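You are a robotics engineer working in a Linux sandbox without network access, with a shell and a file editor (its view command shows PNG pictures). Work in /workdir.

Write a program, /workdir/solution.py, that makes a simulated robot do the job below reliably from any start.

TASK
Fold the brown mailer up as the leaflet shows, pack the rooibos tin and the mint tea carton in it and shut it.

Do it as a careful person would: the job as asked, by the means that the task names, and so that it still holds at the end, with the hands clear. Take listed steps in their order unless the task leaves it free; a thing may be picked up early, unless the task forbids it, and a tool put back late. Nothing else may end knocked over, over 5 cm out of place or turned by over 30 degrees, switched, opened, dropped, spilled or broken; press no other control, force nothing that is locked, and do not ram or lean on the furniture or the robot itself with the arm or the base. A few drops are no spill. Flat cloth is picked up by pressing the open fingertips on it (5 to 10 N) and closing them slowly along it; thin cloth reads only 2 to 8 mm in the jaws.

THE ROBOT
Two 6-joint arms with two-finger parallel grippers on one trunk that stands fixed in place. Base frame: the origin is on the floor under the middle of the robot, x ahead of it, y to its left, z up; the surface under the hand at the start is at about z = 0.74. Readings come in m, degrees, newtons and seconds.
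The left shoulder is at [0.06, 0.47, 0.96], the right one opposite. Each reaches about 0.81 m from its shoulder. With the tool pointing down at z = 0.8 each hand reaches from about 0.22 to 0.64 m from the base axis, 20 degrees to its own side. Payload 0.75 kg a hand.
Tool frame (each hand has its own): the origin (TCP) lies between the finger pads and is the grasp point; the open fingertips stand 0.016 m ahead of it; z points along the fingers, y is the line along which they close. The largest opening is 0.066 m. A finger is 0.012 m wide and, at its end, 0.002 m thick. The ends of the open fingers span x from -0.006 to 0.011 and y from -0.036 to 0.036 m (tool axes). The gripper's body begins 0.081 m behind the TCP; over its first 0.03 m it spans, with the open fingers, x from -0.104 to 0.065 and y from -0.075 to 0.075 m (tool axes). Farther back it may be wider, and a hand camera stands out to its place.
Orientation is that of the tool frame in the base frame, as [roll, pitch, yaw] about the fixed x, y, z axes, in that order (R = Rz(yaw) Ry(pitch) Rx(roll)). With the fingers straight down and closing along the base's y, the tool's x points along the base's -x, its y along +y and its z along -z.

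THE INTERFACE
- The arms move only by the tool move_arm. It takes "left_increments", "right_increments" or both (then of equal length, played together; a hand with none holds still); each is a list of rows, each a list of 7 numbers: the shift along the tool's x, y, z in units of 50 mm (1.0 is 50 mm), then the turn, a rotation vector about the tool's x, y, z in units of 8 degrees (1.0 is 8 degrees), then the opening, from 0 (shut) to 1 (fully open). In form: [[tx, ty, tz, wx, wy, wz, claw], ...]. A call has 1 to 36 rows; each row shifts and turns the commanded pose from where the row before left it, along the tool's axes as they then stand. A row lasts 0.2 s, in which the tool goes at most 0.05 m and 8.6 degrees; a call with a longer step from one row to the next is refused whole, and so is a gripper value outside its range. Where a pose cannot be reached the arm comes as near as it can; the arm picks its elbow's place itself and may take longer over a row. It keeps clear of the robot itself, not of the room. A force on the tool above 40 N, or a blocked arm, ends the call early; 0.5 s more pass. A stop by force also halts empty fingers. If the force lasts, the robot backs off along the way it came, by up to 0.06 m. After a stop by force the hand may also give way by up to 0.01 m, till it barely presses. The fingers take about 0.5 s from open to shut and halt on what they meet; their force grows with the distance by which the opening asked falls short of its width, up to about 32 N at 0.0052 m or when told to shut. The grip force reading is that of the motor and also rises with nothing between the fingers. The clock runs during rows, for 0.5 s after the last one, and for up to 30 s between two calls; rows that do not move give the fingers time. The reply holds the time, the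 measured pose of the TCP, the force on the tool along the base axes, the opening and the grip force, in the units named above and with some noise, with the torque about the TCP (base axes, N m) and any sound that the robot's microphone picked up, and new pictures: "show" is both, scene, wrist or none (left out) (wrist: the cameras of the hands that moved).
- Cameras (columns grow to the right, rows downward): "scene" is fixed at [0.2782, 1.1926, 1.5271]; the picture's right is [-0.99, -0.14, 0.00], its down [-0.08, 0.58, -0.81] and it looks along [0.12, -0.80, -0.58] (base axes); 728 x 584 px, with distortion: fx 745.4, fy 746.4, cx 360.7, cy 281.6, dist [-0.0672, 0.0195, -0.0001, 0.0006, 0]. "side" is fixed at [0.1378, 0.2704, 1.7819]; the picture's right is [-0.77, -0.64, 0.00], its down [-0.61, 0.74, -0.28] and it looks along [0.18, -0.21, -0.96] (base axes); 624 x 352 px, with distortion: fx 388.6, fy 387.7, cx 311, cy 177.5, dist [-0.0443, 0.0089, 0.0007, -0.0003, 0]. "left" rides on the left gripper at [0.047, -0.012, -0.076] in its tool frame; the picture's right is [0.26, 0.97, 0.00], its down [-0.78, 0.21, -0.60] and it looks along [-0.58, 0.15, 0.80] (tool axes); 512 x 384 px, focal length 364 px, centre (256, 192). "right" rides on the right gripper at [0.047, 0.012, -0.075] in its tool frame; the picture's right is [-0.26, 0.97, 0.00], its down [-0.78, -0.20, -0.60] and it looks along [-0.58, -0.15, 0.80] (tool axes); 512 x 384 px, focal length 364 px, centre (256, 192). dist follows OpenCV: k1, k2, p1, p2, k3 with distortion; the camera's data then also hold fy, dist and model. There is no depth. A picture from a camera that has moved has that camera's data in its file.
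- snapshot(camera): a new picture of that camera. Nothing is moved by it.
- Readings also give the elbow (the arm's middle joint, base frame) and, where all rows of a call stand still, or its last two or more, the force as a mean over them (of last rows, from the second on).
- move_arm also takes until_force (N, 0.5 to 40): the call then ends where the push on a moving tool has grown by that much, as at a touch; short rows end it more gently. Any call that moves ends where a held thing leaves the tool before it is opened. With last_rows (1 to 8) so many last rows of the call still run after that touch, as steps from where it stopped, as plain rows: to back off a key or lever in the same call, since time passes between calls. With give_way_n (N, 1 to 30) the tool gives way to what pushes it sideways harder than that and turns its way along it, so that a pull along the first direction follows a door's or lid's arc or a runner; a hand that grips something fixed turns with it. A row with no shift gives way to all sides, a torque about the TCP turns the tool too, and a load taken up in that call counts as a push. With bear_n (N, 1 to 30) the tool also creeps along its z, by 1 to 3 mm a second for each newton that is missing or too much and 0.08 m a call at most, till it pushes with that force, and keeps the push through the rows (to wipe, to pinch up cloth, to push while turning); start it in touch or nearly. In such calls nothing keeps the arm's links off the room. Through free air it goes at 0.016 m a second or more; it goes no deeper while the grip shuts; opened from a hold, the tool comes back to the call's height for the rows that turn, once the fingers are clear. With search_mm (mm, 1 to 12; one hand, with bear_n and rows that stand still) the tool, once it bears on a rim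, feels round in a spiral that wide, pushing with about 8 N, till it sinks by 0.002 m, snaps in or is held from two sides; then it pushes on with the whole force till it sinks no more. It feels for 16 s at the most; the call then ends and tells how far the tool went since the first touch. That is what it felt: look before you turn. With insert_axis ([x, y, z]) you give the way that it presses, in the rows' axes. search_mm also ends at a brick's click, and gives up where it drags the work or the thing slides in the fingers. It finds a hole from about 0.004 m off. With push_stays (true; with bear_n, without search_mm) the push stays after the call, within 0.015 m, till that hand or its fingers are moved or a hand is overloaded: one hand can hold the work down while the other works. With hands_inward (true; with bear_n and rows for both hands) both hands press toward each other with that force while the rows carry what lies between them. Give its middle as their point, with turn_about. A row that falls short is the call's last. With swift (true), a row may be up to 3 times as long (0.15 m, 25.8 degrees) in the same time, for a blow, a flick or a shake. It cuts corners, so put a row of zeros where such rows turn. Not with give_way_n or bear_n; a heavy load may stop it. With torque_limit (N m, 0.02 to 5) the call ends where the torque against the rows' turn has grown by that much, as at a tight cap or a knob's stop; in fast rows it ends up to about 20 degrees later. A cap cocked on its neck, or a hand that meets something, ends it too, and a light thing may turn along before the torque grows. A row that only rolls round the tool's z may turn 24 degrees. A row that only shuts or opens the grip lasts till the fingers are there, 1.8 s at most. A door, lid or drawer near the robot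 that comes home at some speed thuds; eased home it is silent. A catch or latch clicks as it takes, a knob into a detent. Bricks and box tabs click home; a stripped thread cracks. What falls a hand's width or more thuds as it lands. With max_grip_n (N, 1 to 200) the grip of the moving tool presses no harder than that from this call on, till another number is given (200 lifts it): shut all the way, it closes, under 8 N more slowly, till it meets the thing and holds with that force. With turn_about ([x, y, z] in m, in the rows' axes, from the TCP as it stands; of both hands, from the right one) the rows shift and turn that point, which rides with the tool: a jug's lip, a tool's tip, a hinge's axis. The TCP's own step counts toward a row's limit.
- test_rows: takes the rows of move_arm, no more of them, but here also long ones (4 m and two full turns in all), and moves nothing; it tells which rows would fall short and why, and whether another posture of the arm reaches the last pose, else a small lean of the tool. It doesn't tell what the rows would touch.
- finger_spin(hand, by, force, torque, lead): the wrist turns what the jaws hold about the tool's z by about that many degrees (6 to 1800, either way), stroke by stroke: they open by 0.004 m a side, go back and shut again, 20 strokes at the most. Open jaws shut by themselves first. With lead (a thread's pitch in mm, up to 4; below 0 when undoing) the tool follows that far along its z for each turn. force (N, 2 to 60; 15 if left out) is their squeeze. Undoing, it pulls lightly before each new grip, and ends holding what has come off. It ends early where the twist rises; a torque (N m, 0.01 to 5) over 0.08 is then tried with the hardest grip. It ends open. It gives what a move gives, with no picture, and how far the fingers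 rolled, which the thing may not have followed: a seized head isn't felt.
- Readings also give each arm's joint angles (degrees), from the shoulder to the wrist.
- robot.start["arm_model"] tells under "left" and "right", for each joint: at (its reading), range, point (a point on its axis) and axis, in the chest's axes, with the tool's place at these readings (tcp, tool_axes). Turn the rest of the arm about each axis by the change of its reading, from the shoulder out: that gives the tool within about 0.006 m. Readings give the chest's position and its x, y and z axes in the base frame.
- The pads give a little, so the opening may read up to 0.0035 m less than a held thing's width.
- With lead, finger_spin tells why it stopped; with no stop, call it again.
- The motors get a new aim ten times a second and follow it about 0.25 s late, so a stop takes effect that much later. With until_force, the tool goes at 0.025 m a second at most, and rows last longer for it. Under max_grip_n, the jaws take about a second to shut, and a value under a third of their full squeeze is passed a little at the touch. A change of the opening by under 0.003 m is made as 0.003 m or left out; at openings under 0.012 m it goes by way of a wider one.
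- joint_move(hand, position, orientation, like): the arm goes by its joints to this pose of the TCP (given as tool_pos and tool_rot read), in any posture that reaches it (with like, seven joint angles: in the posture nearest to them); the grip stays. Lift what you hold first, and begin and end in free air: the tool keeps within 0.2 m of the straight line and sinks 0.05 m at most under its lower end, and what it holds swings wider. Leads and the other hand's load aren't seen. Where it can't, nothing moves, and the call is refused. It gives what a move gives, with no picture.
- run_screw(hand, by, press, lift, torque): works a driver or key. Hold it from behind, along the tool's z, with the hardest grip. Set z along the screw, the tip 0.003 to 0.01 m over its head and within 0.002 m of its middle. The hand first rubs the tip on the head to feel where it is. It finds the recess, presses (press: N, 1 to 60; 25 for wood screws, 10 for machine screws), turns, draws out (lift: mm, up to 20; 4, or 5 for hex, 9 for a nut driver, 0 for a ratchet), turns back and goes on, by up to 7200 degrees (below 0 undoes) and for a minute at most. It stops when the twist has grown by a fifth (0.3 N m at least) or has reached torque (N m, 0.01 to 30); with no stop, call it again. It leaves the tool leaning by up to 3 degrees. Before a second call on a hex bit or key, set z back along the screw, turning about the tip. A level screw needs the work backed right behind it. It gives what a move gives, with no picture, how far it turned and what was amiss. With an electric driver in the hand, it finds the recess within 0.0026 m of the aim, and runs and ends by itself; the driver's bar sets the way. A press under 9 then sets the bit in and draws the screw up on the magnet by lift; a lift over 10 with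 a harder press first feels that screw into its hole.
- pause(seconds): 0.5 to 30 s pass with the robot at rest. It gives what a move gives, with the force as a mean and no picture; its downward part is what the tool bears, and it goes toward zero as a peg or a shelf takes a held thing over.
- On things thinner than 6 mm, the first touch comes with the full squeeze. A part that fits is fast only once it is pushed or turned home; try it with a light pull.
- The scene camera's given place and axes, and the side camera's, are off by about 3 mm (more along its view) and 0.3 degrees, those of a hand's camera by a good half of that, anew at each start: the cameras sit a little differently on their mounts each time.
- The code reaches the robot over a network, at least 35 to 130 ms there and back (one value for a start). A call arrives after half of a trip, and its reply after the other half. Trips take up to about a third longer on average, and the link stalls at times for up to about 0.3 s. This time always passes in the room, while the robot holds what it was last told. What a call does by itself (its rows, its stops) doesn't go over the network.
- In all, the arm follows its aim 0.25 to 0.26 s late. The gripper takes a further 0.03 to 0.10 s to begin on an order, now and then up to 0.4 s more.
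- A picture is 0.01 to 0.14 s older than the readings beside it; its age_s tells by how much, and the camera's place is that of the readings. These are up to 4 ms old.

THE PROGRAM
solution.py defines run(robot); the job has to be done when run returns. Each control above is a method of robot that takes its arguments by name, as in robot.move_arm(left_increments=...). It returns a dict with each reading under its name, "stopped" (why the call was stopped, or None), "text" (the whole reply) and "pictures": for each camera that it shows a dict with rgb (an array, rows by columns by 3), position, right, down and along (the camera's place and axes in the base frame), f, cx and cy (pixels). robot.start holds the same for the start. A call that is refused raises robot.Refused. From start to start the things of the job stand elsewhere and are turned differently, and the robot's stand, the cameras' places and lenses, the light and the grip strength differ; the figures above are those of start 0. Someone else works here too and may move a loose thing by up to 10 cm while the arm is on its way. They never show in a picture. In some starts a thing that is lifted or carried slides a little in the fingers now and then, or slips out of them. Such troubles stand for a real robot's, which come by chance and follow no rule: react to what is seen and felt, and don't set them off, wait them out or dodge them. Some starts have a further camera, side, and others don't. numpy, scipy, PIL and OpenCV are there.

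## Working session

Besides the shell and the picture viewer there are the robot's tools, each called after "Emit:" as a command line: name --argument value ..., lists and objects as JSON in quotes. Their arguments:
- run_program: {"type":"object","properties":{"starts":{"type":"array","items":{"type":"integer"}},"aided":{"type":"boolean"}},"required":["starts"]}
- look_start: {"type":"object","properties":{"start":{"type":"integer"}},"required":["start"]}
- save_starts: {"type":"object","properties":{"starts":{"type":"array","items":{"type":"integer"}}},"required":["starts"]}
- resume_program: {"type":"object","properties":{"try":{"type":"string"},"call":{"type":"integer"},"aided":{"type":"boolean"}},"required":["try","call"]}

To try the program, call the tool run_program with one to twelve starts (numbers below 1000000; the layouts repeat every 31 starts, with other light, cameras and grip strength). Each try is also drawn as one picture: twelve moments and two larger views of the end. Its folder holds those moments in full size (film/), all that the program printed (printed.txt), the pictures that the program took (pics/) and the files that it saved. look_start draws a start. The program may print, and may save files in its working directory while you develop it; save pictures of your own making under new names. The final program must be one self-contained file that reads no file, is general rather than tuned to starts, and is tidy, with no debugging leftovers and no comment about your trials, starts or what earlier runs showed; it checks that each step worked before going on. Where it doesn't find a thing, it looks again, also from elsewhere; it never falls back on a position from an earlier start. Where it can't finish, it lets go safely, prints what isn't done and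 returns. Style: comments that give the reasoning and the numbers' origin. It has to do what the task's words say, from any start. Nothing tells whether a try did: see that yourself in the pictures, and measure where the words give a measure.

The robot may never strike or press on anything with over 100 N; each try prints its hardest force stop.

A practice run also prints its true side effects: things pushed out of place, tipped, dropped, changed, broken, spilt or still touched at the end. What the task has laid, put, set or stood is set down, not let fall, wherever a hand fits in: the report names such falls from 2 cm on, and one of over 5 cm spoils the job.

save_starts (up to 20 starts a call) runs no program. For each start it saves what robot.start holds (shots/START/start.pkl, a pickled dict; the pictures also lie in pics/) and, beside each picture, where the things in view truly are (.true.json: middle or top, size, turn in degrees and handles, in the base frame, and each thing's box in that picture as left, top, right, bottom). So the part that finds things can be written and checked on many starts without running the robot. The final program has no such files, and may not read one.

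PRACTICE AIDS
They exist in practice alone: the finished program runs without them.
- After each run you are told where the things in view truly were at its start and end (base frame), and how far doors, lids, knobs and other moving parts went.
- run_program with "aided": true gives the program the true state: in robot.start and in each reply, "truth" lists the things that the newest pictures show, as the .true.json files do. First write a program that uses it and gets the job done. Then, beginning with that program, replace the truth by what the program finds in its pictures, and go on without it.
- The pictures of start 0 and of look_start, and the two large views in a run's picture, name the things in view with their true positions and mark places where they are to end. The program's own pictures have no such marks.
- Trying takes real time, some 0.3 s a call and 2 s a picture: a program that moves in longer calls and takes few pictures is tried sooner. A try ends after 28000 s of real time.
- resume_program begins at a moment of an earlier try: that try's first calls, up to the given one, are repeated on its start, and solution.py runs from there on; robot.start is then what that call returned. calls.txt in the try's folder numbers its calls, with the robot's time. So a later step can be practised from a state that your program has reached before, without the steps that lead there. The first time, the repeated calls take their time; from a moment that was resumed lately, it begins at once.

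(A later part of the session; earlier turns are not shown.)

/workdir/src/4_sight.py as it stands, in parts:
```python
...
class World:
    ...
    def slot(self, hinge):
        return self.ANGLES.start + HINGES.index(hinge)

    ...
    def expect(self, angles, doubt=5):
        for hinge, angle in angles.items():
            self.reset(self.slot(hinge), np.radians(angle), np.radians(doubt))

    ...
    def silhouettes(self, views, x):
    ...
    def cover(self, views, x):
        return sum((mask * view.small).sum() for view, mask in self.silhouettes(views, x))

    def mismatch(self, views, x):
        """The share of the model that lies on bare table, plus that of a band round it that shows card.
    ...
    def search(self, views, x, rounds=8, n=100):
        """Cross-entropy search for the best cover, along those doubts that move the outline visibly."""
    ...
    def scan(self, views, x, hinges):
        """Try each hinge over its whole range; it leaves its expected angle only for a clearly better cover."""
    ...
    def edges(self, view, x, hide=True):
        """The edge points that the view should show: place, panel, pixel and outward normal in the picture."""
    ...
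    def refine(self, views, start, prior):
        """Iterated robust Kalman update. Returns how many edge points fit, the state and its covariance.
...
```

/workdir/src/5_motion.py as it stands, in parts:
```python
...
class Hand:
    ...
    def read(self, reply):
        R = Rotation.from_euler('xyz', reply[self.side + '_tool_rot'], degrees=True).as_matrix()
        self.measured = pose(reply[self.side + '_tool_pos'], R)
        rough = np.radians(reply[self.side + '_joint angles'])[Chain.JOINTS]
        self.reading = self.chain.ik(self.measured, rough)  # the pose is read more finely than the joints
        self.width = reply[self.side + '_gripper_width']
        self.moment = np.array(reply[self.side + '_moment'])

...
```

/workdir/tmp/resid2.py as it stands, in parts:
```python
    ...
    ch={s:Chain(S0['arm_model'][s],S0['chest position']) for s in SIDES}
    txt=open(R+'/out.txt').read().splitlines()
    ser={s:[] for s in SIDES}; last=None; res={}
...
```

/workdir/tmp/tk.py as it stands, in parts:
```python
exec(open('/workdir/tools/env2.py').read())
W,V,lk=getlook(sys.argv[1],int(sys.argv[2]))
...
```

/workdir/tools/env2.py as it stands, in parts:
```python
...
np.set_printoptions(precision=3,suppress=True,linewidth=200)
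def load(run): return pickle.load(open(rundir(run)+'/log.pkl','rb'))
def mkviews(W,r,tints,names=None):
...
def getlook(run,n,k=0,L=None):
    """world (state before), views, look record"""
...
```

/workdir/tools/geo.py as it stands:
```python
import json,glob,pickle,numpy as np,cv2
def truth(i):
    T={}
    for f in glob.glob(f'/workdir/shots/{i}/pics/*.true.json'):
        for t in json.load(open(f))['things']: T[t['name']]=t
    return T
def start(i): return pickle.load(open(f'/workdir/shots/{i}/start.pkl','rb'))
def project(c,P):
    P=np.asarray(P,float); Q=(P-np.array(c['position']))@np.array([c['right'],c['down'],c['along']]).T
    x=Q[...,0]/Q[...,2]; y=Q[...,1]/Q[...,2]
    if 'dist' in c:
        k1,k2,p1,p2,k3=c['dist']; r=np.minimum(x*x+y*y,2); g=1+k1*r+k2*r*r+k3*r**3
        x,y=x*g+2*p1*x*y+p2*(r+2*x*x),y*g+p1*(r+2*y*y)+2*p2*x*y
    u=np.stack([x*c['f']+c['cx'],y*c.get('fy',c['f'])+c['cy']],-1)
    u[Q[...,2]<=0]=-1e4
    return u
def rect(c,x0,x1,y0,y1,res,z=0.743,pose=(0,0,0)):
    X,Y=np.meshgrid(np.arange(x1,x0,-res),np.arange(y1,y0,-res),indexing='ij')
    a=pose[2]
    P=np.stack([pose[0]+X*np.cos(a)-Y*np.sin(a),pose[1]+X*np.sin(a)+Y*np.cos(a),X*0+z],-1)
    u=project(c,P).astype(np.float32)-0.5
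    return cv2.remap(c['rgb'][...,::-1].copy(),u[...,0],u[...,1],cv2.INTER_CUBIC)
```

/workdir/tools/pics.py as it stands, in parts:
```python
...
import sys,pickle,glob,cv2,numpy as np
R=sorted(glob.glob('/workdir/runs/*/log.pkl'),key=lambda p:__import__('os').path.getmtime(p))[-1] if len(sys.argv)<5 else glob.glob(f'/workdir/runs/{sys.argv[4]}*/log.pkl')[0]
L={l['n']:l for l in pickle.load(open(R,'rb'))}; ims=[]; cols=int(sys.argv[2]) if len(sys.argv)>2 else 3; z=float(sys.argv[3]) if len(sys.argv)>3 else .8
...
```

```bash
cd /workdir && cat src/6_fold.py
```

```text
# ---------------------------------------------------------------------------------------------------
# Folding the tray
#
# A crease springs back to about 0.6 of the angle that it was held at, so a wall has to be bent to nearly
# 150 degrees to stand upright. A crease is also stiff beside the mailer's weight (2.2 N m a radian for
# each metre of its length), so one hand holds the floor down while the other one folds.
# ---------------------------------------------------------------------------------------------------

# Where the mailer lies for each step. Flat, it just fits between the table's edge and the leaflet. The front
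# wall and its ears need room for a hand between them and the robot, while the other hand still reaches the
# lid. The lid is shut with a hand behind the back wall, which has to be in reach.
FOR_BACK, FOR_FRONT = on_table(0.31, 0), on_table(0.45, 0, -2)
FOR_EARS, FOR_TRAY = on_table(0.405, 0), on_table(0.37, 0)
WALL_STIFFNESS = 0.42  # N m a radian


def lid_angle(bot):
    """The lid's angle from upright."""
    return bot.world.angle('back') - 90 + bot.world.angle('lid')


def on_floor(x, y, R):
    return at([x, y, THICK], R, TIP)


HOLD = on_floor(-0.012, 0.02, tilt(0, 0, 180))


def placed(bot, goal, slack):
    """Whether the mailer lies at the goal: within 6 mm ahead, 8 mm aside and 2.5 degrees, times the slack."""
    T = bot.world.mailer()
    return max(*abs(T - goal)[:2, 3] / [0.006, 0.008], gap(T, goal)[1] / 2.5) < slack


def way_to(hand, goal):
    """The motion that takes the mailer to the goal, and a little more, since the fingers creep on the card."""
    way = sided(hand.side, inv(hand.world.mailer()) @ goal)
    return between(np.eye(4), way, 1 + min(0.25, 0.02 / np.linalg.norm(way[:3, 3])))


def drag(bot, goal):
    """The hands press on the mailer with 9 N each. Slide it to the goal, against a friction of 0.4."""
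    moves, plans = [(hand.plan().end, way_to(hand, goal)) for hand in bot.hands], []
    n = int(max(max(d / 0.01, a / 3) for d, a in (gap(T, way @ T) for T, way in moves))) + 1
    for hand, (T, way) in zip(bot.hands, moves):
        path = [between(np.eye(4), way, (k + 1) / n) @ T for k in range(n)]
        plans.append(hand.plan().line(*path, push=9 * (0.4 * unit((way @ T - T)[:3, 3]) - Z)).relax().by(z=0.03))
    bot.run(*plans)
    bot.world.expect_mailer(goal, 0.005)


def sliding_grip(hand, goal):
    """Where the hand presses to slide the mailer to the goal.

    On the flat blank it tries places from the outer wall to the lid, since the blank may lie far aside or
    with a corner at the robot's plate. Once a wall is up it goes farther out, clear of the ears.
    """
    flat = hand.angle('back') < 10
    places = [(0, 0.13), (0.015, 0.2), (0.058, 0.125), (0.118, 0.105), (0.15, 0.07)]
    for x, y in places if flat else [(0, 0.2), (0.015, 0.2)]:
        T = on_floor(x, y, tilt(-90, 15 if flat else 8, -90))
        with suppress(Trouble):
            plan = hand.plan().swing(shifted(T, z=0.07), OPEN).line(T, way_to(hand, goal) @ T)
            if hand.bot.clearance([plan], alone=True) > 0.012:
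                return T
    raise Trouble(f'the {hand.side} hand cannot get at the mailer')


def slide(bot, goal):
    """Press on both side flaps and slide the mailer until it lies at the goal."""
    for slack in (1, 1, 1, 1.2, 1.4, 1.6, 1.8):
        clear_table(bot)
        if placed(bot, goal, slack):
            return
        before = bot.world.mailer()
        bot.run(*(hand.plan().swing(shifted(sliding_grip(hand, goal), z=0.07), OPEN).stay(2) for hand in bot.hands))
        bot.look()
        if gap(before, bot.world.mailer())[0] < 0.02:  # else it has been moved meanwhile
            bot.run(*(hand.plan().press(sliding_grip(hand, goal), 9) for hand in bot.hands))
            drag(bot, goal)
        bot.watch()
    raise Trouble('the mailer does not slide into place')


def come(hand, T, opening):
    """From the side to just over a place on the mailer's floor, passing over the walls."""
    return hand.plan().swing(shifted(T, y=0.1, z=0.1), opening).line(shifted(T, z=0.085), shifted(T, z=0.03))


def leave(hand):
    return hand.plan().relax().by(z=0.075).by(y=0.1, z=0.025).retire()


def hold(hand, T, force):
    """Press with both open fingertips. If only one bears, the torque shows it, and the hand is rolled level."""
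    hand.plan().press(T, force).run()
    for _ in range(2):
        torque = hand.measured[:3, 0] @ hand.moment
        if abs(torque) < 0.4:
            break
        plan = hand.plan()
        plan.line(plan.end @ pose(TIP, turn(X, sign(hand.side) * torque / 0.8)) @ pose(-TIP)).stay(1).run()


def pry_pose(x, y, z, finger):
    """The outer finger's inner face at a point. The hand leans so that its other finger clears the card."""
    return at([x, y, z], tilt(-90, 8, 90 - 90 * finger), pad(finger))


def pry(hand, x, y, finger, radius, top):
    """Lift the cut edge at (x, y) of a flap that lies flat, so that it stays up by some 15 mm.

    No finger fits under flat card. But a finger that is pushed against the edge with 7 N grips it by
    friction and takes it up along its arc. A finger that is 1 mm too high would ride over the edge, so the
    hand first feels for the table, and then slides in on it to feel for the edge.
    """
    plan = hand.plan().line(pry_pose(x, y + 0.006, 0.006, finger), opening=OPEN, push=NO_FORCE, step=0.006)
    plan.line(pry_pose(x, y + 0.006, 0, finger), push=-9 * Z, step=0.006).stay(1).run()
    z = min(apply(hand.now, pad(finger))[2], 0)
    plan = hand.plan().line(pry_pose(x, y + 0.006, z, finger), push=-5 * Z)
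    plan.line(pry_pose(x, y - 0.004, z, finger), push=-5 * Z - 8 * Y, step=0.003).stay(2).run()
    T = pry_pose(x, apply(hand.now, pad(finger))[1] - 0.001, z, finger)
    plan = hand.plan().line(T, push=-Z - 7 * Y)
    for angle in (1, 4, *range(9, top + 1, 6)):
        c, s = cs(angle)
        plan.line(shifted(T, y=radius * (c - 1), z=radius * s), push=-7 * (c * Y + s * Z) + 1.5 * (c * Z - s * Y))
    plan.stay(10).by(y=0.012, push=NO_FORCE).by(y=0.023).run()


def wing_grip(angle, wing, slant, opening=THICK, out=0.011):
    """From the side, just above the back wall, with that wall and the lid's wing at these angles.

    slant turns the hand in the wing's plane. The lower finger's end is so far out from the wing's crease.
    """
    M, (c, s) = panel('wing', back=angle, wing=wing), cs(slant)
    R = frame(-c * M[:3, 1] - s * M[:3, 0], y=M[:3, 2])
    return at(apply(M, [WALL + 0.084, WING + out, -THICK / 2]), R, pad(-1, opening))


def lid_grip(angle, opening=THICK, off=0.0):
    return wing_grip(angle, 0, 25, opening, -0.008) @ pose(-off * Y)


def check_grip(hand, least, most, what):
    if not least < hand.width < most:
        raise Trouble(f'the {hand.side} hand has not got hold of {what} (opening {hand.width * 1e3:.1f} mm)')


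def grasp_lid(hand):
    """Take the standing lid by its faces. The lower finger keeps its place while the jaws close."""
    angle = hand.angle('back')
    T = lid_grip(angle, 0.04, 0.012)
    plan = hand.plan().swing(backed(T, 0.08), 0.04).line(T, step=0.015)
    for opening in (0.03, 0.02, 0.012):
        plan.line(lid_grip(angle, opening, opening / 2 - 0.006), opening=opening)
    plan.line(lid_grip(angle), opening=0).stay(2).run()
    check_grip(hand, 0.0008, 0.006, 'the lid')


# The angles of the back wall and the wing, and the hand's slant, that keep the hand's body over the table.
BEND_BACK = np.array([(0, 43, 0), (15, 37, 8), (30, 27, 17), (45, 14, 24), (60, 5, 25), (80, 0, 25), (110, 0, 25),
                      (130, -8, 27), (146, -18, 28)])


def back_grip(angle, opening=THICK):
    return wing_grip(angle, *(np.interp(angle, BEND_BACK[:, 0], column) for column in BEND_BACK.T[1:]), opening)


def lift_wing(hand):
    """Pry up a wing of the flat lid, to have something to raise the back wall by."""
    T = on_floor(0.165, 0.03, tilt(-60, 20, 90))
    hand.bot.run(hand.plan().swing(pry_pose(0.186, WING_EDGE + 0.005, 0.03, 1), OPEN),
                 hand.other.plan().swing(shifted(T, z=0.05), 0))
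    hand.other.plan().press(T, 20).run()
    pry(hand, 0.186, WING_EDGE, 1, WING_EDGE - WING, 52)
    hand.bot.run(hand.plan().by(-0.04, 0.04, 0.05), hand.other.plan().relax().by(-0.02, 0.02, 0.06))


def grasp_wing(hand, angle):
    """Take the wing by its faces. The lower finger keeps its place while the jaws close."""
    if angle:
        widest, T = 0.054, back_grip(angle, 0.054) @ pose(-0.012 * Y)
        plan = hand.plan().swing(backed(T, 0.07), widest).line(T, step=0.01)
    else:  # the finger comes in 2 mm over the table, on which it would stick
        widest, T = OPEN, shifted(wing_grip(0, 35, 0, OPEN), z=-0.0015)
        plan = hand.plan().swing(shifted(T, -0.01, 0.1, 0.083), widest)
        plan.line(shifted(T, 0.011, 0.068, 0.003), step=0.015)
        plan.line(shifted(T, 0.006, 0.028), shifted(T, y=0.007), step=0.008)
    for opening in np.linspace(widest, 0.012, 9):
        plan.line(back_grip(angle, opening), opening=opening, step=0.008)
    plan.line(back_grip(angle), opening=0).stay(2).run()
    check_grip(hand, 0.0008, 0.006, 'the wing')


def back_force(angle):
    """The force on the lid that bends the back wall. Past upright, a push down the wall is added that
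    makes the whole force vertical, so that the mailer needs no other hold and does not slide."""
    c, s = cs(angle)
    across = WALL_STIFFNESS * np.radians(0.45 * angle) / 0.084
    along = min(12, across * s / max(-c, 1e-3)) if angle > 85 else 0
    return across * np.array([-s, 0, c]) - along * np.array([c, 0, s])


def back_wall(hand):
    bot, holder = hand.bot, hand.other
    slide(bot, FOR_BACK)
    if hand.angle('back') < 12 and hand.angle('wing') < 18:
        lift_wing(hand)
        bot.watch({hand.hinge('wing'): 28})
        if hand.angle('wing') < 18:
            raise Trouble('the wing has not come up')
    T = on_floor(-0.01, 0, tilt(0, 0, 180))
    come(holder, T, OPEN).press(T, 17).run()
    first = min(hand.angle('back'), 84) if hand.angle('back') > 10 else 0
    grasp_wing(hand, first)
    plan = hand.plan()
    for angle in (*np.arange(first + 3, 85, 3), 86):
        plan.line(back_grip(angle), push=back_force(angle))
    plan.run()
    check_grip(hand, 0.0008, 0.006, 'the wing')
    holder.plan().relax().by(z=0.03).by(-0.01, 0.22, 0.05).retire().run()
    plan = hand.plan()
    for angle in (*range(90, 131, 5), 134, 138, 142, 145, 147):
        plan.line(back_grip(angle), push=back_force(angle))
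    plan.stay(90)  # the crease yields for some 15 s
    for angle in range(140, 89, -10):
        plan.line(back_grip(angle), push=back_force(angle) * max(0.3, (angle - 88) / 58))
    plan.relax().stay(2, 0.04).back(0.06).run()


def shelf(angle):
    """The lower open finger under the front wall, 48 mm from its crease."""
    R = turn(X, -np.interp(angle, [40, 100], [0, 20])) @ tilt(0, np.interp(angle, [20, 100], [54, 50]), 90)
    return at(apply(panel('front', front=angle), [-WALL - 0.048, 0.07, -THICK / 2]), R, pad(-np.sign(R[0, 1])))


def before_front(hand, angle):
    T = shifted(shelf(angle), x=-0.026)
    return hand.plan().swing(shifted(T, 0.01, 0.03, 0.06), OPEN).line(T)


def push_front(hand, angles, wait):
    """Push the front wall over through the angles, wait, let it spring back and take the hand away."""
    def force(angle):
        c, s = cs(angle)
        across = WALL_STIFFNESS * np.radians(max(0.45 * angle, 15)) / 0.048
        return across * (np.array([s, 0, c]) + np.interp(angle, [70, 125], [0, 0.35]) * np.array([c, 0, -s]))

    plan, holding, rest = hand.plan(), hand.other.plan(), 0.6 * angles[-1]
    for angle in angles:
        plan.line(shelf(angle), push=force(angle))
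        # Past upright the push itself bears down on the mailer, and the hold can ease off.
        holding.line(holding.end, push=-np.interp(angle, [115, 135], [20, 13]) * Z)
        holding.stay(len(plan.steps) - len(holding.steps))
    plan.stay(wait)
    for share in (0.8, 0.6, 0.4, 0.2, 0, -0.2):
        angle = rest + share * (angles[-1] - rest)
        plan.line(shelf(angle), push=force(angle) * max(share, 0))
    hand.bot.run(plan.by(x=-0.015, z=0.02).by(y=0.04, z=0.06), holding)
    leave(hand.other).run()


def lift_front(hand):
    """The front wall is too stiff to pry. So the other hand tips the whole mailer back by its lid, which
    lifts the front edge by 25 mm, and sets that edge down on a finger."""
    bot, holder = hand.bot, hand.other
    slide(bot, FOR_FRONT)
    before_front(hand, 6).run()
    grasp_lid(holder)
    holder.plan().line(*map(lid_grip, np.linspace(hand.angle('back'), 63, 6)[1:])).stay(1).run()
    hand.plan().line(shelf(6), step=0.008).run()
    holder.plan().line(*map(lid_grip, (66, 69, 72, 76, 80))).stay(2, 0.04).back(0.09).retire().run()
    T = on_floor(-0.008, 0.042, tilt(0, 4, 180))
    come(holder, T, OPEN).press(T, 20).run()
    push_front(hand, range(14, 79, 8), 5)


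def front_wall(hand):
    bot, holder = hand.bot, hand.other
    slide(bot, FOR_FRONT)
    # The hold is as far back as it can be, since the wall comes over to within 10 mm of the middle.
    T, first = on_floor(0.0355, 0.042, tilt(0, 18.5, 180)), max(hand.angle('front') - 16, 8)
    come(holder, T, OPEN).press(T, 20).run()
    before_front(hand, first).line(shelf(first), step=0.008).run()
    push_front(hand, [*np.arange(first, 125, 8), 130, 135, 139, 143], 90)


def pinch(plan, place, inside):
    """Squeeze a flap flat against its wall for 3 s, which leaves it at about 98 degrees, and let go.

    place(inside, opening) is the pose with the pushing finger so far inside the wall (both in mm).
    """
    for t in np.linspace(1, 0, 8)[1:]:
        plan.line(place(inside * t, 50 * t), opening=0.05 * t)
    plan.stay(15).run()
    return plan.hand.plan().line(place(36, 60), opening=0.06, step=0.002)


# The way of the finger that sweeps an ear in, and the hand's slope: out from the ear's crease, inside the
# wall, height (mm), degrees. It starts low and far out; else the wall tips and the ear jams on the side flap.
EAR_SWEEP = [(43, -3, 15, 40), (41, 13, 16, 40), (32, 27, 19, 37), (18, 37, 28, 30), (2, 40, 36, 24), (-14, 38, 37, 23)]


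def fold_ear(hand, wall):
    """One finger sweeps the ear round while the other passes behind the wall; then they pinch both."""
    def place(out, inside, z, slope, opening=50):
        lean = z / np.tan(np.radians(np.interp(out, [18, 41], [89, hand.angle(wall)])))
        x = WALL + (lean - inside + opening / 2) / 1e3
        return at([x if wall == 'back' else -x, EAR + out / 1e3, z / 1e3],
                  tilt(-90, 90 - (slope if wall == 'back' else 40), -90), TIP)

    # Overbending the wall has bent the ear back; the finger comes in 22 degrees behind it.
    c, s = cs(min(hand.angle(wall + ' ear'), -10) - 22)
    entry, (out, inside, z, slope) = place(48 * c, 48 * s, 15, 40), EAR_SWEEP[-1]
    plan = hand.plan().swing(shifted(entry, y=0.051, z=0.035), 0.05)
    plan.line(shifted(entry, y=0.031, z=0.005), entry, step=0.015).line(*(place(*p) for p in EAR_SWEEP), step=0.006)
    plan = pinch(plan, lambda inside, opening: place(out, inside, z, slope, opening), inside)
    plan.line(place(10, 36, z, slope, 60), place(70, 36, z + 10, slope + 8, 60), step=0.015).run()


def ears(hand):
    slide(hand.bot, FOR_EARS)
    come(hand.other, HOLD, OPEN).run()
    hold(hand.other, HOLD, 24)
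    for wall in ('front', 'back'):
        if hand.angle(wall + ' ear') < 80:
            fold_ear(hand, wall)
    hand.bot.run(hand.plan().retire(), leave(hand.other))


# Shut fingertips under the side flap's free edge: angle of the outer wall, and of the inner wall to it.
UNDER_SIDE = np.array([(0, 20, -100), (15, 33, -100), (30, 43, -105)])
# Then they push it up and over: the same two angles, distance from the free edge (mm), the hand's lean.
RAISE_SIDE = np.array([(30, 43, 20, 52), (48, 47, 28, 60), (68, 47, 37, 70), (88, 47, 45, 78), (91, 70, 48, 80)])
# The fingers' sides press the ridge down on the ears' edges, which bends the upper of its two creases; left
# to itself, the lower one would take all the bend. Place (mm) and force (N), each inward and down.
RIDGE = [(83, 71.5, 3, 6), (82, 71, 6, 10), (80, 70, 7, 13)]
# The open jaws come over the side. While the outer finger stands the outer wall up, the inner one keeps the
# inner wall just above the ears, which it would drag along; then it rolls that wall in. Rows hold the inner
# finger's y and z (mm), the hand's lean, pitch and yaw, and the opening (mm).
CAGE = np.array([(134, 98, 28, 14, 22, 66), (90, 92, 26, 16, 15, 66), (72, 77, 27, 19, 5, 58), (52, 75, 22, 25, 0, 56),
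                 (56, 61, 17, 31, 0, 49), (57, 47, 15, 35, 0, 46), (69, 37, 10, 38, 0, 32)])
# After a roll that has not caught, the inner wall lies level, and the jaws come in lower.
CAGE_AGAIN = np.vstack([(112, 77, 26, 15, 16, 66), (86, 74, 27, 16, 12, 62), CAGE[2:]])
# The angles of the outer wall, its top and the inner wall: as they spring back after the ridge has been
# creased, as they do after a roll that has not caught, and with the tabs in their slots.
STOOD, ROLLED, CAUGHT = (53, 42, 19), (55, 45, 65), (90, 78, 101)


def under_side(outer, bend, yaw):
    c, s = cs(max(outer + bend, 65))
    edge = apply(panel('inner', outer=outer, top=bend / 3, inner=bend * 2 / 3), [-0.005, INNER_EDGE, 0])
    R = turn(X, -45) @ tilt(0, 0, yaw)
    return at(edge + 0.0052 * np.array([0, s, -c]) - 0.017 * np.array([0, c, s]), R, TIP)


def raise_side(outer, bend, distance, lean):
    R, (c, s) = tilt(-90, lean, -90), cs(max(outer + bend, 110 - lean))
    edge = apply(panel('inner', outer=outer, top=bend / 4, inner=bend * 3 / 4), [-0.01, INNER_EDGE, 0])
    normal = np.array([0, s, -c])
    off = THICK / 2 + TIP_HALF_WIDTH * abs(normal @ R[:, 0])
    return at(edge - distance / 1e3 * np.array([0, c, s]) + off * normal, R, TIP)


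def cage(y, z, lean, pitch, yaw, opening):
    R = turn(X, -lean) @ tilt(0, pitch, 180 + yaw)
    return at([0.03, y / 1e3, z / 1e3], R, pad(1, opening / 1e3))


def side_angles(hand, *angles):
    return dict(zip(map(hand.hinge, ('outer', 'top', 'inner')), angles))


def side_lift(hand):
    """The height of the side flap's free edge."""
    return apply(hand.world.panels()[hand.hinge('inner')], [0, sign(hand.side) * INNER_EDGE, 0])[2] - TABLE


def stand_side(hand):
    """Pry the side flap up, stand the outer wall against the ears and crease the ridge over them."""
    for _ in range(3):
        if side_lift(hand) > 0.012:
            break
        hand.plan().swing(pry_pose(-0.012, INNER_EDGE + 0.005, 0.03, -1), OPEN).run()
        pry(hand, -0.012, INNER_EDGE, -1, INNER_EDGE - TOP, 57)
        hand.bot.look(side_angles(hand, 0, 2, 14), cameras=[hand.side])
    if side_lift(hand) < 0.012:
        raise Trouble('the side flap has not come up')
    T = under_side(*UNDER_SIDE[0])
    plan = hand.plan().swing(shifted(T, y=0.04, z=0.05), 0)
    plan.line(shifted(T, y=0.025, z=0.004), shifted(T, y=0.008), T, step=0.008)
    plan.line(*(under_side(*blend(UNDER_SIDE, t)) for t in quarters(0, 2)), step=0.008)
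    for t in quarters(0, 4):
        plan.line(raise_side(*blend(RAISE_SIDE, t)), opening=0.062 if t > 1 else 0, step=0.008)
    for y, z, inward, down in RIDGE:
        plan.line(at([-0.01, y / 1e3, z / 1e3], tilt(-90, 80, -90), TIP + TIP_HALF_WIDTH * X),
                  push=-inward * Y - down * Z).stay(6)
    plan.stay(15).relax().by(y=0.01, z=0.02, step=0.012).by(y=0.04, z=0.015, step=0.012).by(y=0.045, step=0.012)
    plan.retire().stay(2).run()
    hand.bot.look(side_angles(hand, *STOOD), cameras=[hand.side, 'scene'])
    if hand.angle('outer') < 35 or hand.angle('top') < 25:
        raise Trouble('the outer wall has not stayed up')


def follow_cage(plan, way):
    for t in quarters(0, len(way) - 1):
        key = blend(way, t)
        plan.line(cage(*key), opening=key[-1] / 1e3, step=0.008)
    return plan


def roll_side(hand):
    """Roll the inner wall down inside the ears and click its two tabs into the floor's slots."""
    way = CAGE if hand.angle('top') + hand.angle('inner') < 90 else CAGE_AGAIN
    T = cage(*way[0])
    plan = follow_cage(hand.plan().swing(shifted(T, y=0.03, z=0.01), OPEN).line(T, step=0.01), way)
    clicks = plan.line(cage(76, 35, 2, 38, 0, 30)).stay(6, 0).run()
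    # Rolling the pinch shears the three layers (9 mm). The tabs mostly stand on the floor and keep them from
    # closing; a roll outward lifts the inner wall and frees them. The jaws may have shut higher than planned.
    height = max(apply(hand.now, TIP)[2] * 1e3 - 1, 33)
    shut = lambda lean: cage(90, height, lean, 38, 0, 9)
    for lean in range(3, 14, 2):
        clicks += hand.plan().line(shut(lean)).stay(2).run()
        if hand.width < 0.0125:
            break
    clicks += hand.plan().line(shut(3), spin=3).line(shut(3), push=-7 * Z).run()
    if hand.width < 0.0125 and height < 50:
        # The holder makes room. A roll inward drives the inner wall down, and each of its tabs clicks.
        hand.other.plan().relax().by(y=0.005, z=0.02).by(y=0.025, z=0.06).by(y=0.09, z=0.03).run()
        for lean in range(-3, -22, -3):
            clicks += hand.plan().line(shut(lean)).stay(2).run()
            if clicks >= 2:
                break
        hand.plan().line(shut(lean - 9), spin=3).stay(2).run()
    if clicks:
        hand.plan().relax().stay(4, 0.035).back(0.06).by(y=0.06, z=0.035).run()
    else:  # the side will spring open, and would hook a hand that went straight out
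        plan = hand.plan().relax().line(cage(76, 35, 2, 38, 0, 30), opening=0.03, spin=3)
        follow_cage(plan, CAGE_AGAIN[::-1]).by(y=0.04, z=0.02).run()
        raise Trouble('the tabs have not clicked')


def square_tray(bot):
    """Take a tray that has strayed by its front wall and draw it back. The lid must still be straight."""
    for slack in (1.2, 1.5, 2):
        if placed(bot, FOR_TRAY, slack):
            return
        hand = bot.nearer
        T = at([-WALL - 0.042 * cs(hand.angle('front'))[0], 0.025, 0.042], tilt(0, 0, -90), TIP)
        way_in = shifted(T, y=0.12, z=0.09), shifted(T, z=0.08), shifted(T, z=0.03)
        hand.plan().swing(way_in[0], 0.04).line(*way_in[1:]).line(T, step=0.01).stay(5, 0).run()
        check_grip(hand, 0.0008, 0.006, 'the front wall')
        bot.world.expect_mailer(FOR_TRAY, 0.005)
        hand.plan().line(shifted(T, z=0.002), step=0.01, spin=3).line(T).stay(2).stay(3, 0.03).line(*way_in[::-1]).run()
        bot.watch()


def side_wall(hand):
    bot = hand.bot
    if max(abs(h.angle('outer')) for h in bot.hands) < 15:
        slide(bot, FOR_TRAY)
    else:
        clear_table(bot)
        square_tray(bot)
    T = on_floor(-0.005, 0.042, tilt(-90, 14, 180))
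    come(hand.other, T, 0).press(T, 20).run()
    if hand.angle('outer') < 35 or hand.angle('top') < 25:
        stand_side(hand)
    roll_side(hand)


def side_caught(hand):
    """Only the tabs can keep the side rolled up once the hands are off it. From then on it is rigid."""
    caught = hand.angle('outer') > 82 and hand.angle('top') + hand.angle('inner') > 160
    if caught:
        rigid = {**side_angles(hand, *CAUGHT), hand.hinge('front ear'): 90, hand.hinge('back ear'): 90}
        if hand.other.hinge('outer') in hand.bot.locked:
            rigid.update(front=90, back=90)
        hand.world.expect(rigid, 0.5)
        hand.bot.locked.update(rigid)
    return caught
```

```bash
cd /workdir && cat > tmp/tk2.py <<'E'
exec(open('/workdir/tools/env2.py').read())
import os
out=[]
for R in sorted(glob.glob('/workdir/runs/*')):
    n=os.path.basename(R)
    if n[:3] not in sys.argv[1].split(',') or not os.path.exists(R+'/log.pkl'): continue
    txt=open(R+'/out.txt').read(); m=re.search(r'== fold the tuck flap from #(\d+)',txt)
    if not m: continue
    L=load(n); c=int(m[1])
    ls=[l['n'] for l in L if 'looks' in l]
    try: pair=(max(k for k in ls if k<=c),min(k for k in ls if k>c))
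    except ValueError: continue
    line=n
    for true,k in zip((0,61),pair):
        W,V,lk=getlook(n,k,0,L); W.expect({'tuck':61},8); i=W.slot('tuck'); res=[]
        sc=np.degrees(W.scan(V,np.where(np.arange(W.SIZE)==i,W.x,lk['after']),['tuck'])[i])
        for a in (0,61):
            x=lk['after'].copy(); x[i]=np.radians(a); pr=W.x.copy(); pr[i]=x[i]
            cnt,y,P=W.refine(V,x,pr)
            pred=sum(len(W.edges(v,y)[0]) for v in V)
            pale=sum((mask*cv2.resize(np.float32(v.pale),None,fx=1/4,fy=1/4,interpolation=cv2.INTER_AREA)).sum() for v,mask in W.silhouettes(V,y))
            res.append((cnt,pred,W.mismatch(V,y),W.cover(V,y),pale,np.degrees(y[i])))
        d=np.subtract(res[1],res[0])*(1 if true else -1)
        mer=[r[0]*(1-3*r[2]) for r in res]
        line+=f' | {true}: scan {sc:4.0f} dmerit {(mer[1]-mer[0])*(1 if true else -1):4.0f} dfound {d[0]:4.0f} dmiss {d[1]-d[0]:4.0f} dcover {d[3]:4.0f} dpale {d[4]:4.0f}'
        out.append((n,true,sc,res))
    print(line,flush=True)
pickle.dump(out,open(f'/workdir/tmp/tk_{sys.argv[1][:3]}.pkl','wb'))
E
export OMP_NUM_THREADS=1 OPENBLAS_NUM_THREADS=1; (python3 tmp/tk2.py 096,100,093 > tmp/a.txt 2>&1 &  python3 tmp/tk2.py 098,091,088 > tmp/b.txt 2>&1; wait); cat tmp/a.txt tmp/b.txt
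```

```text
093_start125 | 0: scan    0 dmerit  152 dfound   60 dmiss  -81 dcover  118 dpale    0 | 61: scan   61 dmerit  110 dfound   74 dmiss  -56 dcover  127 dpale   -0
093_start126 | 0: scan    0 dmerit  107 dfound   75 dmiss -104 dcover   76 dpale    0 | 61: scan   61 dmerit  194 dfound  137 dmiss -107 dcover   84 dpale    0
093_start127 | 0: scan   61 dmerit   35 dfound   35 dmiss  -56 dcover   20 dpale    2 | 61: scan   61 dmerit    1 dfound    1 dmiss   21 dcover    3 dpale  -23
093_start128 | 0: scan    0 dmerit  183 dfound   51 dmiss  -35 dcover  245 dpale   18 | 61: scan   61 dmerit   63 dfound   31 dmiss  -47 dcover   46 dpale -109
093_start129 | 0: scan    4 dmerit   29 dfound   10 dmiss  -72 dcover   75 dpale    9 | 61: scan   60 dmerit  109 dfound   90 dmiss  -28 dcover   73 dpale   -1
093_start130 | 0: scan    0 dmerit   63 dfound   25 dmiss  -64 dcover  113 dpale   -0 | 61: scan   61 dmerit   94 dfound   40 dmiss  -14 dcover  125 dpale   -6
093_start131 | 0: scan    0 dmerit   67 dfound   54 dmiss  -88 dcover  202 dpale    4 | 61: scan   61 dmerit  135 dfound   73 dmiss  -40 dcover   50 dpale  -75
093_start132 | 0: scan    4 dmerit   10 dfound    4 dmiss  -73 dcover   36 dpale   -0 | 61: scan   61 dmerit  105 dfound   94 dmiss  -29 dcover   37 dpale   -2
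093_start134 | 0: scan    0 dmerit   49 dfound   48 dmiss  -71 dcover   26 dpale   -2 | 61: scan   61 dmerit   39 dfound   38 dmiss   14 dcover   24 dpale  -35
093_start135 | 0: scan    0 dmerit   55 dfound   37 dmiss  -74 dcover   39 dpale    1 | 61: scan   61 dmerit   10 dfound    0 dmiss   35 dcover   32 dpale   -0
096_start136 | 0: scan    4 dmerit  103 dfound   88 dmiss  -65 dcover   60 dpale   -0 | 61: scan   61 dmerit  113 dfound   86 dmiss -114 dcover   71 dpale    3
096_start137 | 0: scan    0 dmerit   43 dfound   10 dmiss  -62 dcover  100 dpale   -0 | 61: scan   61 dmerit  140 dfound   73 dmiss  -25 dcover  117 dpale  -12
096_start138 | 0: scan    4 dmerit  126 dfound   49 dmiss  -84 dcover   81 dpale    0 | 61: scan   61 dmerit  132 dfound   91 dmiss  -55 dcover  111 dpale   -0
096_start139 | 0: scan    0 dmerit   60 dfound   44 dmiss  -66 dcover   74 dpale   -4 | 61: scan   61 dmerit   29 dfound   17 dmiss  -62 dcover   35 dpale  -49
096_start140 | 0: scan    0 dmerit   93 dfound   72 dmiss -102 dcover   53 dpale    2 | 61: scan   61 dmerit  126 dfound   97 dmiss  -68 dcover   56 dpale    4
096_start141 | 0: scan    0 dmerit  147 dfound   63 dmiss  -81 dcover  115 dpale   -1 | 61: scan   61 dmerit  133 dfound   90 dmiss  -63 dcover  133 dpale    0
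096_start142 | 0: scan    0 dmerit  177 dfound   57 dmiss  -59 dcover  229 dpale    1 | 61: scan   61 dmerit  147 dfound   83 dmiss  -51 dcover   87 dpale  -32
096_start143 | 0: scan    4 dmerit   97 dfound   51 dmiss  -67 dcover   75 dpale    1 | 61: scan   61 dmerit   97 dfound   57 dmiss  -52 dcover   98 dpale    0
096_start144 | 0: scan   61 dmerit   62 dfound   53 dmiss  -76 dcover   14 dpale    0 | 61: scan   61 dmerit   38 dfound   32 dmiss  -11 dcover   26 dpale    0
096_start145 | 0: scan    4 dmerit   95 dfound   56 dmiss  -76 dcover   59 dpale    1 | 61: scan   61 dmerit   65 dfound   39 dmiss  -20 dcover   65 dpale    0
096_start146 | 0: scan    0 dmerit   50 dfound   28 dmiss  -69 dcover   73 dpale   -0 | 61: scan   61 dmerit  135 dfound   97 dmiss  -62 dcover   61 dpale    1
096_start147 | 0: scan    0 dmerit   88 dfound   54 dmiss  -74 dcover   41 dpale    1 | 61: scan   61 dmerit   72 dfound   53 dmiss  -33 dcover   56 dpale    0
100_start45 | 0: scan    4 dmerit   51 dfound   43 dmiss  -55 dcover   22 dpale    7 | 61: scan   61 dmerit    5 dfound    0 dmiss   12 dcover   25 dpale  -29
100_start620014 | 0: scan    0 dmerit   99 dfound   58 dmiss    4 dcover  197 dpale    1 | 61: scan    0 dmerit    8 dfound   -8 dmiss  -55 dcover  -60 dpale  -59
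100_start76 | 0: scan    0 dmerit   84 dfound   55 dmiss  -65 dcover   81 dpale   -0 | 61: scan   61 dmerit  100 dfound   84 dmiss  -85 dcover   72 dpale   -0
088_start100 | 0: scan    0 dmerit  131 dfound   63 dmiss  -71 dcover  110 dpale   -0 | 61: scan   61 dmerit  129 dfound   89 dmiss  -63 dcover  117 dpale    0
088_start101 | 0: scan    4 dmerit   94 dfound   51 dmiss  -69 dcover   62 dpale    0 | 61: scan   61 dmerit   43 dfound   23 dmiss   -7 dcover   66 dpale    1
088_start102 | 0: scan   61 dmerit   11 dfound    8 dmiss  -29 dcover    0 dpale    0 | 61: scan   61 dmerit    1 dfound    0 dmiss   21 dcover   24 dpale    0
088_start105 | 0: scan    0 dmerit  114 dfound   66 dmiss  -36 dcover   66 dpale    5 | 61: scan   61 dmerit  104 dfound   59 dmiss  -27 dcover   77 dpale   -4
088_start107 | 0: scan    4 dmerit   94 dfound   59 dmiss  -69 dcover   56 dpale   -0 | 61: scan   61 dmerit   86 dfound   66 dmiss  -58 dcover   77 dpale   -1
088_start108 | 0: scan    4 dmerit   74 dfound   50 dmiss  -87 dcover   32 dpale    1 | 61: scan   61 dmerit   97 dfound   84 dmiss  -47 dcover   50 dpale    0
088_start109 | 0: scan    4 dmerit   88 dfound   56 dmiss  -84 dcover   46 dpale    1 | 61: scan   61 dmerit   64 dfound   38 dmiss  -11 dcover   70 dpale    0
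088_start110 | 0: scan    4 dmerit   62 dfound   33 dmiss  -62 dcover   58 dpale   -0 | 61: scan   61 dmerit   92 dfound   70 dmiss  -39 dcover   80 dpale    1
088_start111 | 0: scan    0 dmerit  127 dfound   96 dmiss -110 dcover   81 dpale   -0 | 61: scan   61 dmerit  136 dfound   99 dmiss  -93 dcover   81 dpale   -0
091_start112 | 0: scan    4 dmerit   80 dfound   56 dmiss  -92 dcover   36 dpale    0 | 61: scan   61 dmerit  108 dfound   96 dmiss  -59 dcover   47 dpale    0
091_start113 | 0: scan    0 dmerit  169 dfound   73 dmiss  -83 dcover  166 dpale   -0 | 61: scan   61 dmerit  119 dfound   61 dmiss  -56 dcover  164 dpale    6
091_start114 | 0: scan    0 dmerit  113 dfound   64 dmiss  -73 dcover  118 dpale    1 | 61: scan   61 dmerit  140 dfound   72 dmiss  -87 dcover  180 dpale    1
091_start115 | 0: scan    0 dmerit   96 dfound   79 dmiss  -99 dcover   48 dpale   -0 | 61: scan   61 dmerit  158 dfound  133 dmiss -112 dcover   42 dpale    0
091_start116 | 0: scan    0 dmerit  139 dfound   43 dmiss  -64 dcover   79 dpale    0 | 61: scan   61 dmerit   32 dfound    0 dmiss   21 dcover  100 dpale    0
091_start117 | 0: scan    0 dmerit   35 dfound    4 dmiss  -91 dcover  103 dpale    1 | 61: scan   61 dmerit   73 dfound   28 dmiss   38 dcover  102 dpale  -12
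091_start118 | 0: scan    4 dmerit   57 dfound   55 dmiss  -64 dcover   15 dpale    0 | 61: scan   61 dmerit   68 dfound   60 dmiss  -55 dcover   31 dpale    0
091_start120 | 0: scan   61 dmerit   52 dfound   34 dmiss  -55 dcover   16 dpale    0 | 61: scan   61 dmerit    6 dfound   -1 dmiss   20 dcover   32 dpale    0
091_start121 | 0: scan    4 dmerit  162 dfound   55 dmiss  -89 dcover  176 dpale   11 | 61: scan   61 dmerit  159 dfound   88 dmiss  -54 dcover  160 dpale  -52
091_start122 | 0: scan    4 dmerit   65 dfound   42 dmiss  -64 dcover   25 dpale    0 | 61: scan   61 dmerit   24 dfound   13 dmiss   11 dcover   44 dpale    0
091_start123 | 0: scan    0 dmerit   75 dfound   42 dmiss  -57 dcover   68 dpale    0 | 61: scan   61 dmerit   99 dfound   77 dmiss  -63 dcover   73 dpale    1
098_start31006 | 0: scan    4 dmerit   68 dfound   51 dmiss  -56 dcover   62 dpale    0 | 61: scan   61 dmerit   90 dfound   61 dmiss  -68 dcover   85 dpale    3
098_start31007 | 0: scan    4 dmerit  163 dfound   56 dmiss  -92 dcover  106 dpale    0 | 61: scan   61 dmerit  137 dfound   81 dmiss  -43 dcover  140 dpale    0
098_start31010 | 0: scan   61 dmerit   14 dfound   14 dmiss  -37 dcover   18 dpale    7 | 61: scan   61 dmerit    2 dfound    2 dmiss   21 dcover    0 dpale  -21
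098_start31013 | 0: scan    0 dmerit  116 dfound   60 dmiss  -83 dcover   89 dpale    1 | 61: scan   61 dmerit  111 dfound   80 dmiss  -61 dcover  106 dpale    0
098_start31017 | 0: scan    0 dmerit  182 dfound   68 dmiss  -84 dcover  165 dpale   -6 | 61: scan   64 dmerit   97 dfound   35 dmiss  -16 dcover  162 dpale   -5
098_start31018 | 0: scan   61 dmerit   63 dfound   54 dmiss  -82 dcover   19 dpale    7 | 61: scan   61 dmerit  100 dfound   88 dmiss  -55 dcover   45 dpale    0
098_start31023 | 0: scan    0 dmerit   86 dfound   55 dmiss  -68 dcover   81 dpale    1 | 61: scan   61 dmerit   78 dfound   52 dmiss  -47 dcover  100 dpale  -23
098_start31026 | 0: scan    0 dmerit  102 dfound   51 dmiss  -63 dcover   86 dpale   -5 | 61: scan   61 dmerit   97 dfound   58 dmiss  -44 dcover  116 dpale    0
098_start31027 | 0: scan    0 dmerit   37 dfound   26 dmiss  -69 dcover   38 dpale    0 | 61: scan   61 dmerit  106 dfound   87 dmiss  -47 dcover   36 dpale    0
098_start31028 | 0: scan    0 dmerit   87 dfound   67 dmiss  -61 dcover   70 dpale   -0 | 61: scan   61 dmerit  135 dfound   97 dmiss  -83 dcover   75 dpale    0
098_start31029 | 0: scan    0 dmerit  136 dfound   67 dmiss  -73 dcover  113 dpale  -14 | 61: scan   61 dmerit   78 dfound   33 dmiss  -29 dcover  117 dpale   14
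098_start31030 | 0: scan    0 dmerit   65 dfound   47 dmiss  -61 dcover   47 dpale    4 | 61: scan   61 dmerit   65 dfound   51 dmiss  -34 dcover   54 dpale   -6
```

```bash
cd /workdir && cat > tools/audit.py <<'E'
# audit.py RUNS : for each stage's look, by how much does the chosen set of hinge angles beat the best other one?
exec(open('/workdir/tools/env2.py').read())
import os
out=[]
for R in sorted(glob.glob('/workdir/runs/*')):
    n=os.path.basename(R)
    if n[:3] not in sys.argv[1].split(',') or not os.path.exists(R+'/log.pkl'): continue
    st=[(int(b),a) for a,b in re.findall(r'== (.*) from #(\d+)',open(R+'/out.txt').read())]
    L=load(n)
    for l in L:
        if 'looks' not in l or not l['looks'][0]['hinges'] or not l['looks'][0]['ok']: continue
        W,V,lk=getlook(n,l['n'],0,L); what=[a for b,a in st if b<l['n']][-1]; H=lk['hinges']; I=[W.slot(h) for h in H]; x0=lk['after']
        def merit(start):
            pr=W.x.copy(); pr[I]=start[I]; c,y,P=W.refine(V,start,pr); return c*(1-3*W.mismatch(V,y)),y
        m0,_=merit(x0); alts=[]
        for g in lk['guesses']:
            x=x0.copy(); x[[W.slot(h) for h in g]]=np.radians(list(g.values())); alts.append(x)
        sc={}
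        for h,i in zip(H,I):
            A=np.radians(np.arange(-40*('ear' in h),121,4)); x=x0.copy(); S=[]
            for a in A: x[i]=a; S.append(W.cover(V,x)-25*min(abs(a-W.x[i])/np.radians(15),1))
            S=np.array(S); near=abs(A-x0[i])<np.radians(20); sc[h]=(S[near].max()-S[~near].max(),np.degrees(A[~near][S[~near].argmax()]))
        mm=[(m0-m,np.degrees(y[I]).round()) for m,y in map(merit,alts) if abs(y[I]-x0[I]).max()>np.radians(20)]
        out.append(dict(run=n,n=l['n'],what=what,H=H,got=np.degrees(x0[I]).round(),true=[lk['true'].get(h) for h in H],scan=sc,merit=min(mm,key=lambda a:a[0]) if mm else None,cams=[v.name for v in V]))
    print(n,len(out),flush=True)
    pickle.dump(out,open(f'/workdir/tmp/audit_{sys.argv[1][:3]}.pkl','wb'))
E
export OMP_NUM_THREADS=1 OPENBLAS_NUM_THREADS=1; (python3 tools/audit.py 096,100,093 > tmp/a.txt 2>&1 &  python3 tools/audit.py 098,091 > tmp/b.txt 2>&1; wait); tail -2 tmp/a.txt tmp/b.txt
```

```text
tail: option used in invalid context -- 2
```

```bash
cd /workdir && tail -n2 tmp/a.txt; tail -n2 tmp/b.txt; cat > tmp/au.py <<'E'
import pickle,glob,numpy as np,re,collections
A=sum((pickle.load(open(f,'rb')) for f in glob.glob('/workdir/tmp/audit_*.pkl')),[])
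G=collections.defaultdict(list)
sh=lambda h:re.sub('left |right ','',h)
for a in A: G[(sh(a['what']),tuple(map(sh,a['H'])),len(a['cams']))].append(a)
for k,g in G.items():
    print(k,len(g))
    m=sorted((round(a['merit'][0]),a['run'][4:],a['n']) for a in g if a['merit'])
    print('    merit margins',[x[0] for x in m[:7]],m[:1])
    for j,h in enumerate(k[1]):
        s=sorted((round(a['scan'][a['H'][j]][0]),round(a['scan'][a['H'][j]][1])) for a in g)
        e=[a['got'][j]-a['true'][j] for a in g if a['true'][j] is not None]
        print(f"    {h}: got {np.percentile([a['got'][j] for a in g],[0,10,50,90,100]).round()} err {np.percentile(e,[0,50,100]).round() if e else ''} scan {s[:4]}")
E
python3 tmp/au.py
```

```text
    return umr_maximum(a, axis, None, out, keepdims, initial, where)
ValueError: zero-size array to reduction operation maximum which has no identity
098_start31029 398
098_start31030 415
('raise the back wall', ('back', 'wing', 'back ear', 'back ear'), 3) 60
    merit margins [540, 570, 572, 573, 584, 590, 591] [(540, 'start31010', 106)]
    back: got [-1. -0. 87. 88. 89.] err [0. 0. 0.] scan [(591, 20), (593, 20), (688, 20), (689, 20)]
    wing: got [-2.  1.  2. 21. 43.] err [-2. -1.  1.] scan [(15, 64), (15, 64), (20, 64), (22, 76)]
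    back ear: got [-17. -16. -14.   0.   1.] err [-3. -1.  1.] scan [(29, -20), (30, -20), (42, -20), (59, -24)]
    back ear: got [-17. -14. -13.  -1.   0.] err [-1. -0.  0.] scan [(12, -20), (44, -24), (73, -24), (79, -24)]
('raise the back wall', ('wing',), 3) 49
    merit margins [] []
    wing: got [18. 20. 23. 24. 25.] err [-2. -1. -1.] scan [(46, 44), (47, 44), (49, 40), (49, 44)]
('lift the front wall', ('front', 'back'), 3) 48
    merit margins [177, 200, 204, 217, 236, 239, 245] [(177, 'start125', 121)]
    front: got [31. 33. 34. 35. 37.] err  scan [(75, 56), (75, 56), (78, 56), (80, 12)]
    back: got [79. 80. 82. 83. 84.] err  scan [(496, 60), (497, 60), (499, 60), (548, 60)]
('raise the front wall', ('front', 'front ear', 'front ear'), 3) 48
    merit margins [62, 65, 69, 71, 72, 72, 73] [(62, 'start126', 130)]
    front: got [87. 89. 89. 91. 91.] err  scan [(262, 68), (264, 68), (266, 68), (267, 68)]
    front ear: got [-24. -21. -18. -13. -10.] err [-3. -0.  2.] scan [(50, -36), (51, -40), (51, -36), (54, -40)]
    front ear: got [-24. -21. -18. -13.  -9.] err [-2. -0.  9.] scan [(22, -4), (25, 0), (26, 0), (28, 0)]
('fold the ears in', ('front ear', 'back ear'), 3) 96
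    merit margins [144, 163, 167, 169, 172, 172, 184] [(144, 'start31006', 162)]
    front ear: got [ 90.  93.  95.  99. 101.] err [-7. -2.  2.] scan [(19, 112), (21, 112), (22, 48), (22, 64)]
    back ear: got [ 86.  95.  98. 100. 102.] err [-5. -0.  4.] scan [(19, 108), (21, 52), (21, 56), (21, 56)]
('roll the wall in', ('outer', 'top', 'inner'), 1) 112
    merit margins [41, 52] [(41, 'start129', 212)]
    outer: got [-2. -1.  1.  2.  4.] err [-2.  1.  4.] scan [(582, 20), (588, 20), (589, 20), (590, 20)]
    top: got [-3.  0.  3.  7. 14.] err [-11.   2.  10.] scan [(165, 24), (177, 24), (177, 24), (178, 24)]
    inner: got [-3. -2. 14. 17. 21.] err [-10.  -4.   8.] scan [(108, 20), (113, 20), (113, 20), (115, 20)]
('roll the wall in', ('outer', 'top', 'inner'), 2) 96
    merit margins [207, 208, 213, 214, 237, 251, 270] [(207, 'start31027', 233)]
    outer: got [ 2. 51. 52. 52. 53.] err  scan [(43, 72), (54, 72), (54, 72), (59, 76)]
    top: got [ 0. 42. 47. 52. 57.] err [-15.  -4.   4.] scan [(27, 72), (28, 76), (30, 68), (30, 76)]
    inner: got [11. 20. 23. 26. 30.] err [-4.  3. 18.] scan [(29, 40), (31, 44), (31, 48), (33, 48)]
('roll the wall in', ('outer', 'top', 'inner'), 3) 102
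    merit margins [88, 101, 106, 109, 112, 117, 117] [(88, 'start31006', 245)]
    outer: got [ 1. 89. 90. 91. 92.] err [-2.  0.  2.] scan [(24, 112), (42, 112), (43, 112), (43, 112)]
    top: got [-2. 75. 81. 84. 91.] err [-21.  -0.   4.] scan [(13, 68), (13, 68), (13, 68), (15, 68)]
    inner: got [ -5.  90.  95.  99. 107.] err [-8. -2. 18.] scan [(14, 0), (19, 0), (20, 0), (21, 0)]
('fold the tuck flap', ('tuck',), 3) 46
    merit margins [2, 3, 5, 10, 14, 27, 29] [(2, 'start31010', 299)]
    tuck: got [55. 61. 63. 66. 70.] err  scan [(18, 32), (18, 116), (18, 120), (19, 84)]
('fold the wing in', ('wing',), 3) 92
    merit margins [59, 77, 79, 80, 81, 82, 84] [(59, 'start31029', 317)]
    wing: got [ 84.  89.  96.  99. 102.] err [-14.  -2.   5.] scan [(9, 104), (19, 108), (21, 108), (22, 80)]
('crease the lid', ('lid', 'tuck'), 3) 46
    merit margins [182, 189, 254, 255, 267, 272, 336] [(182, 'start117', 331)]
    lid: got [42. 42. 44. 46. 46.] err [2. 3. 3.] scan [(326, 24), (333, 24), (343, 24), (356, 24)]
    tuck: got [58. 58. 61. 63. 69.] err [-0.  2.  4.] scan [(105, 44), (113, 44), (114, 40), (115, 48)]
('shut the lid', ('lid', 'tuck'), 3) 51
    merit margins [155, 159, 185, 200, 203, 204, 218] [(155, 'start117', 346)]
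    lid: got [84. 91. 93. 94. 94.] err [-0.  2.  2.] scan [(41, 112), (41, 112), (51, 116), (52, 116)]
    tuck: got [80. 88. 90. 90. 94.] err [2. 4. 6.] scan [(13, 100), (20, 104), (21, 112), (22, 108)]
```

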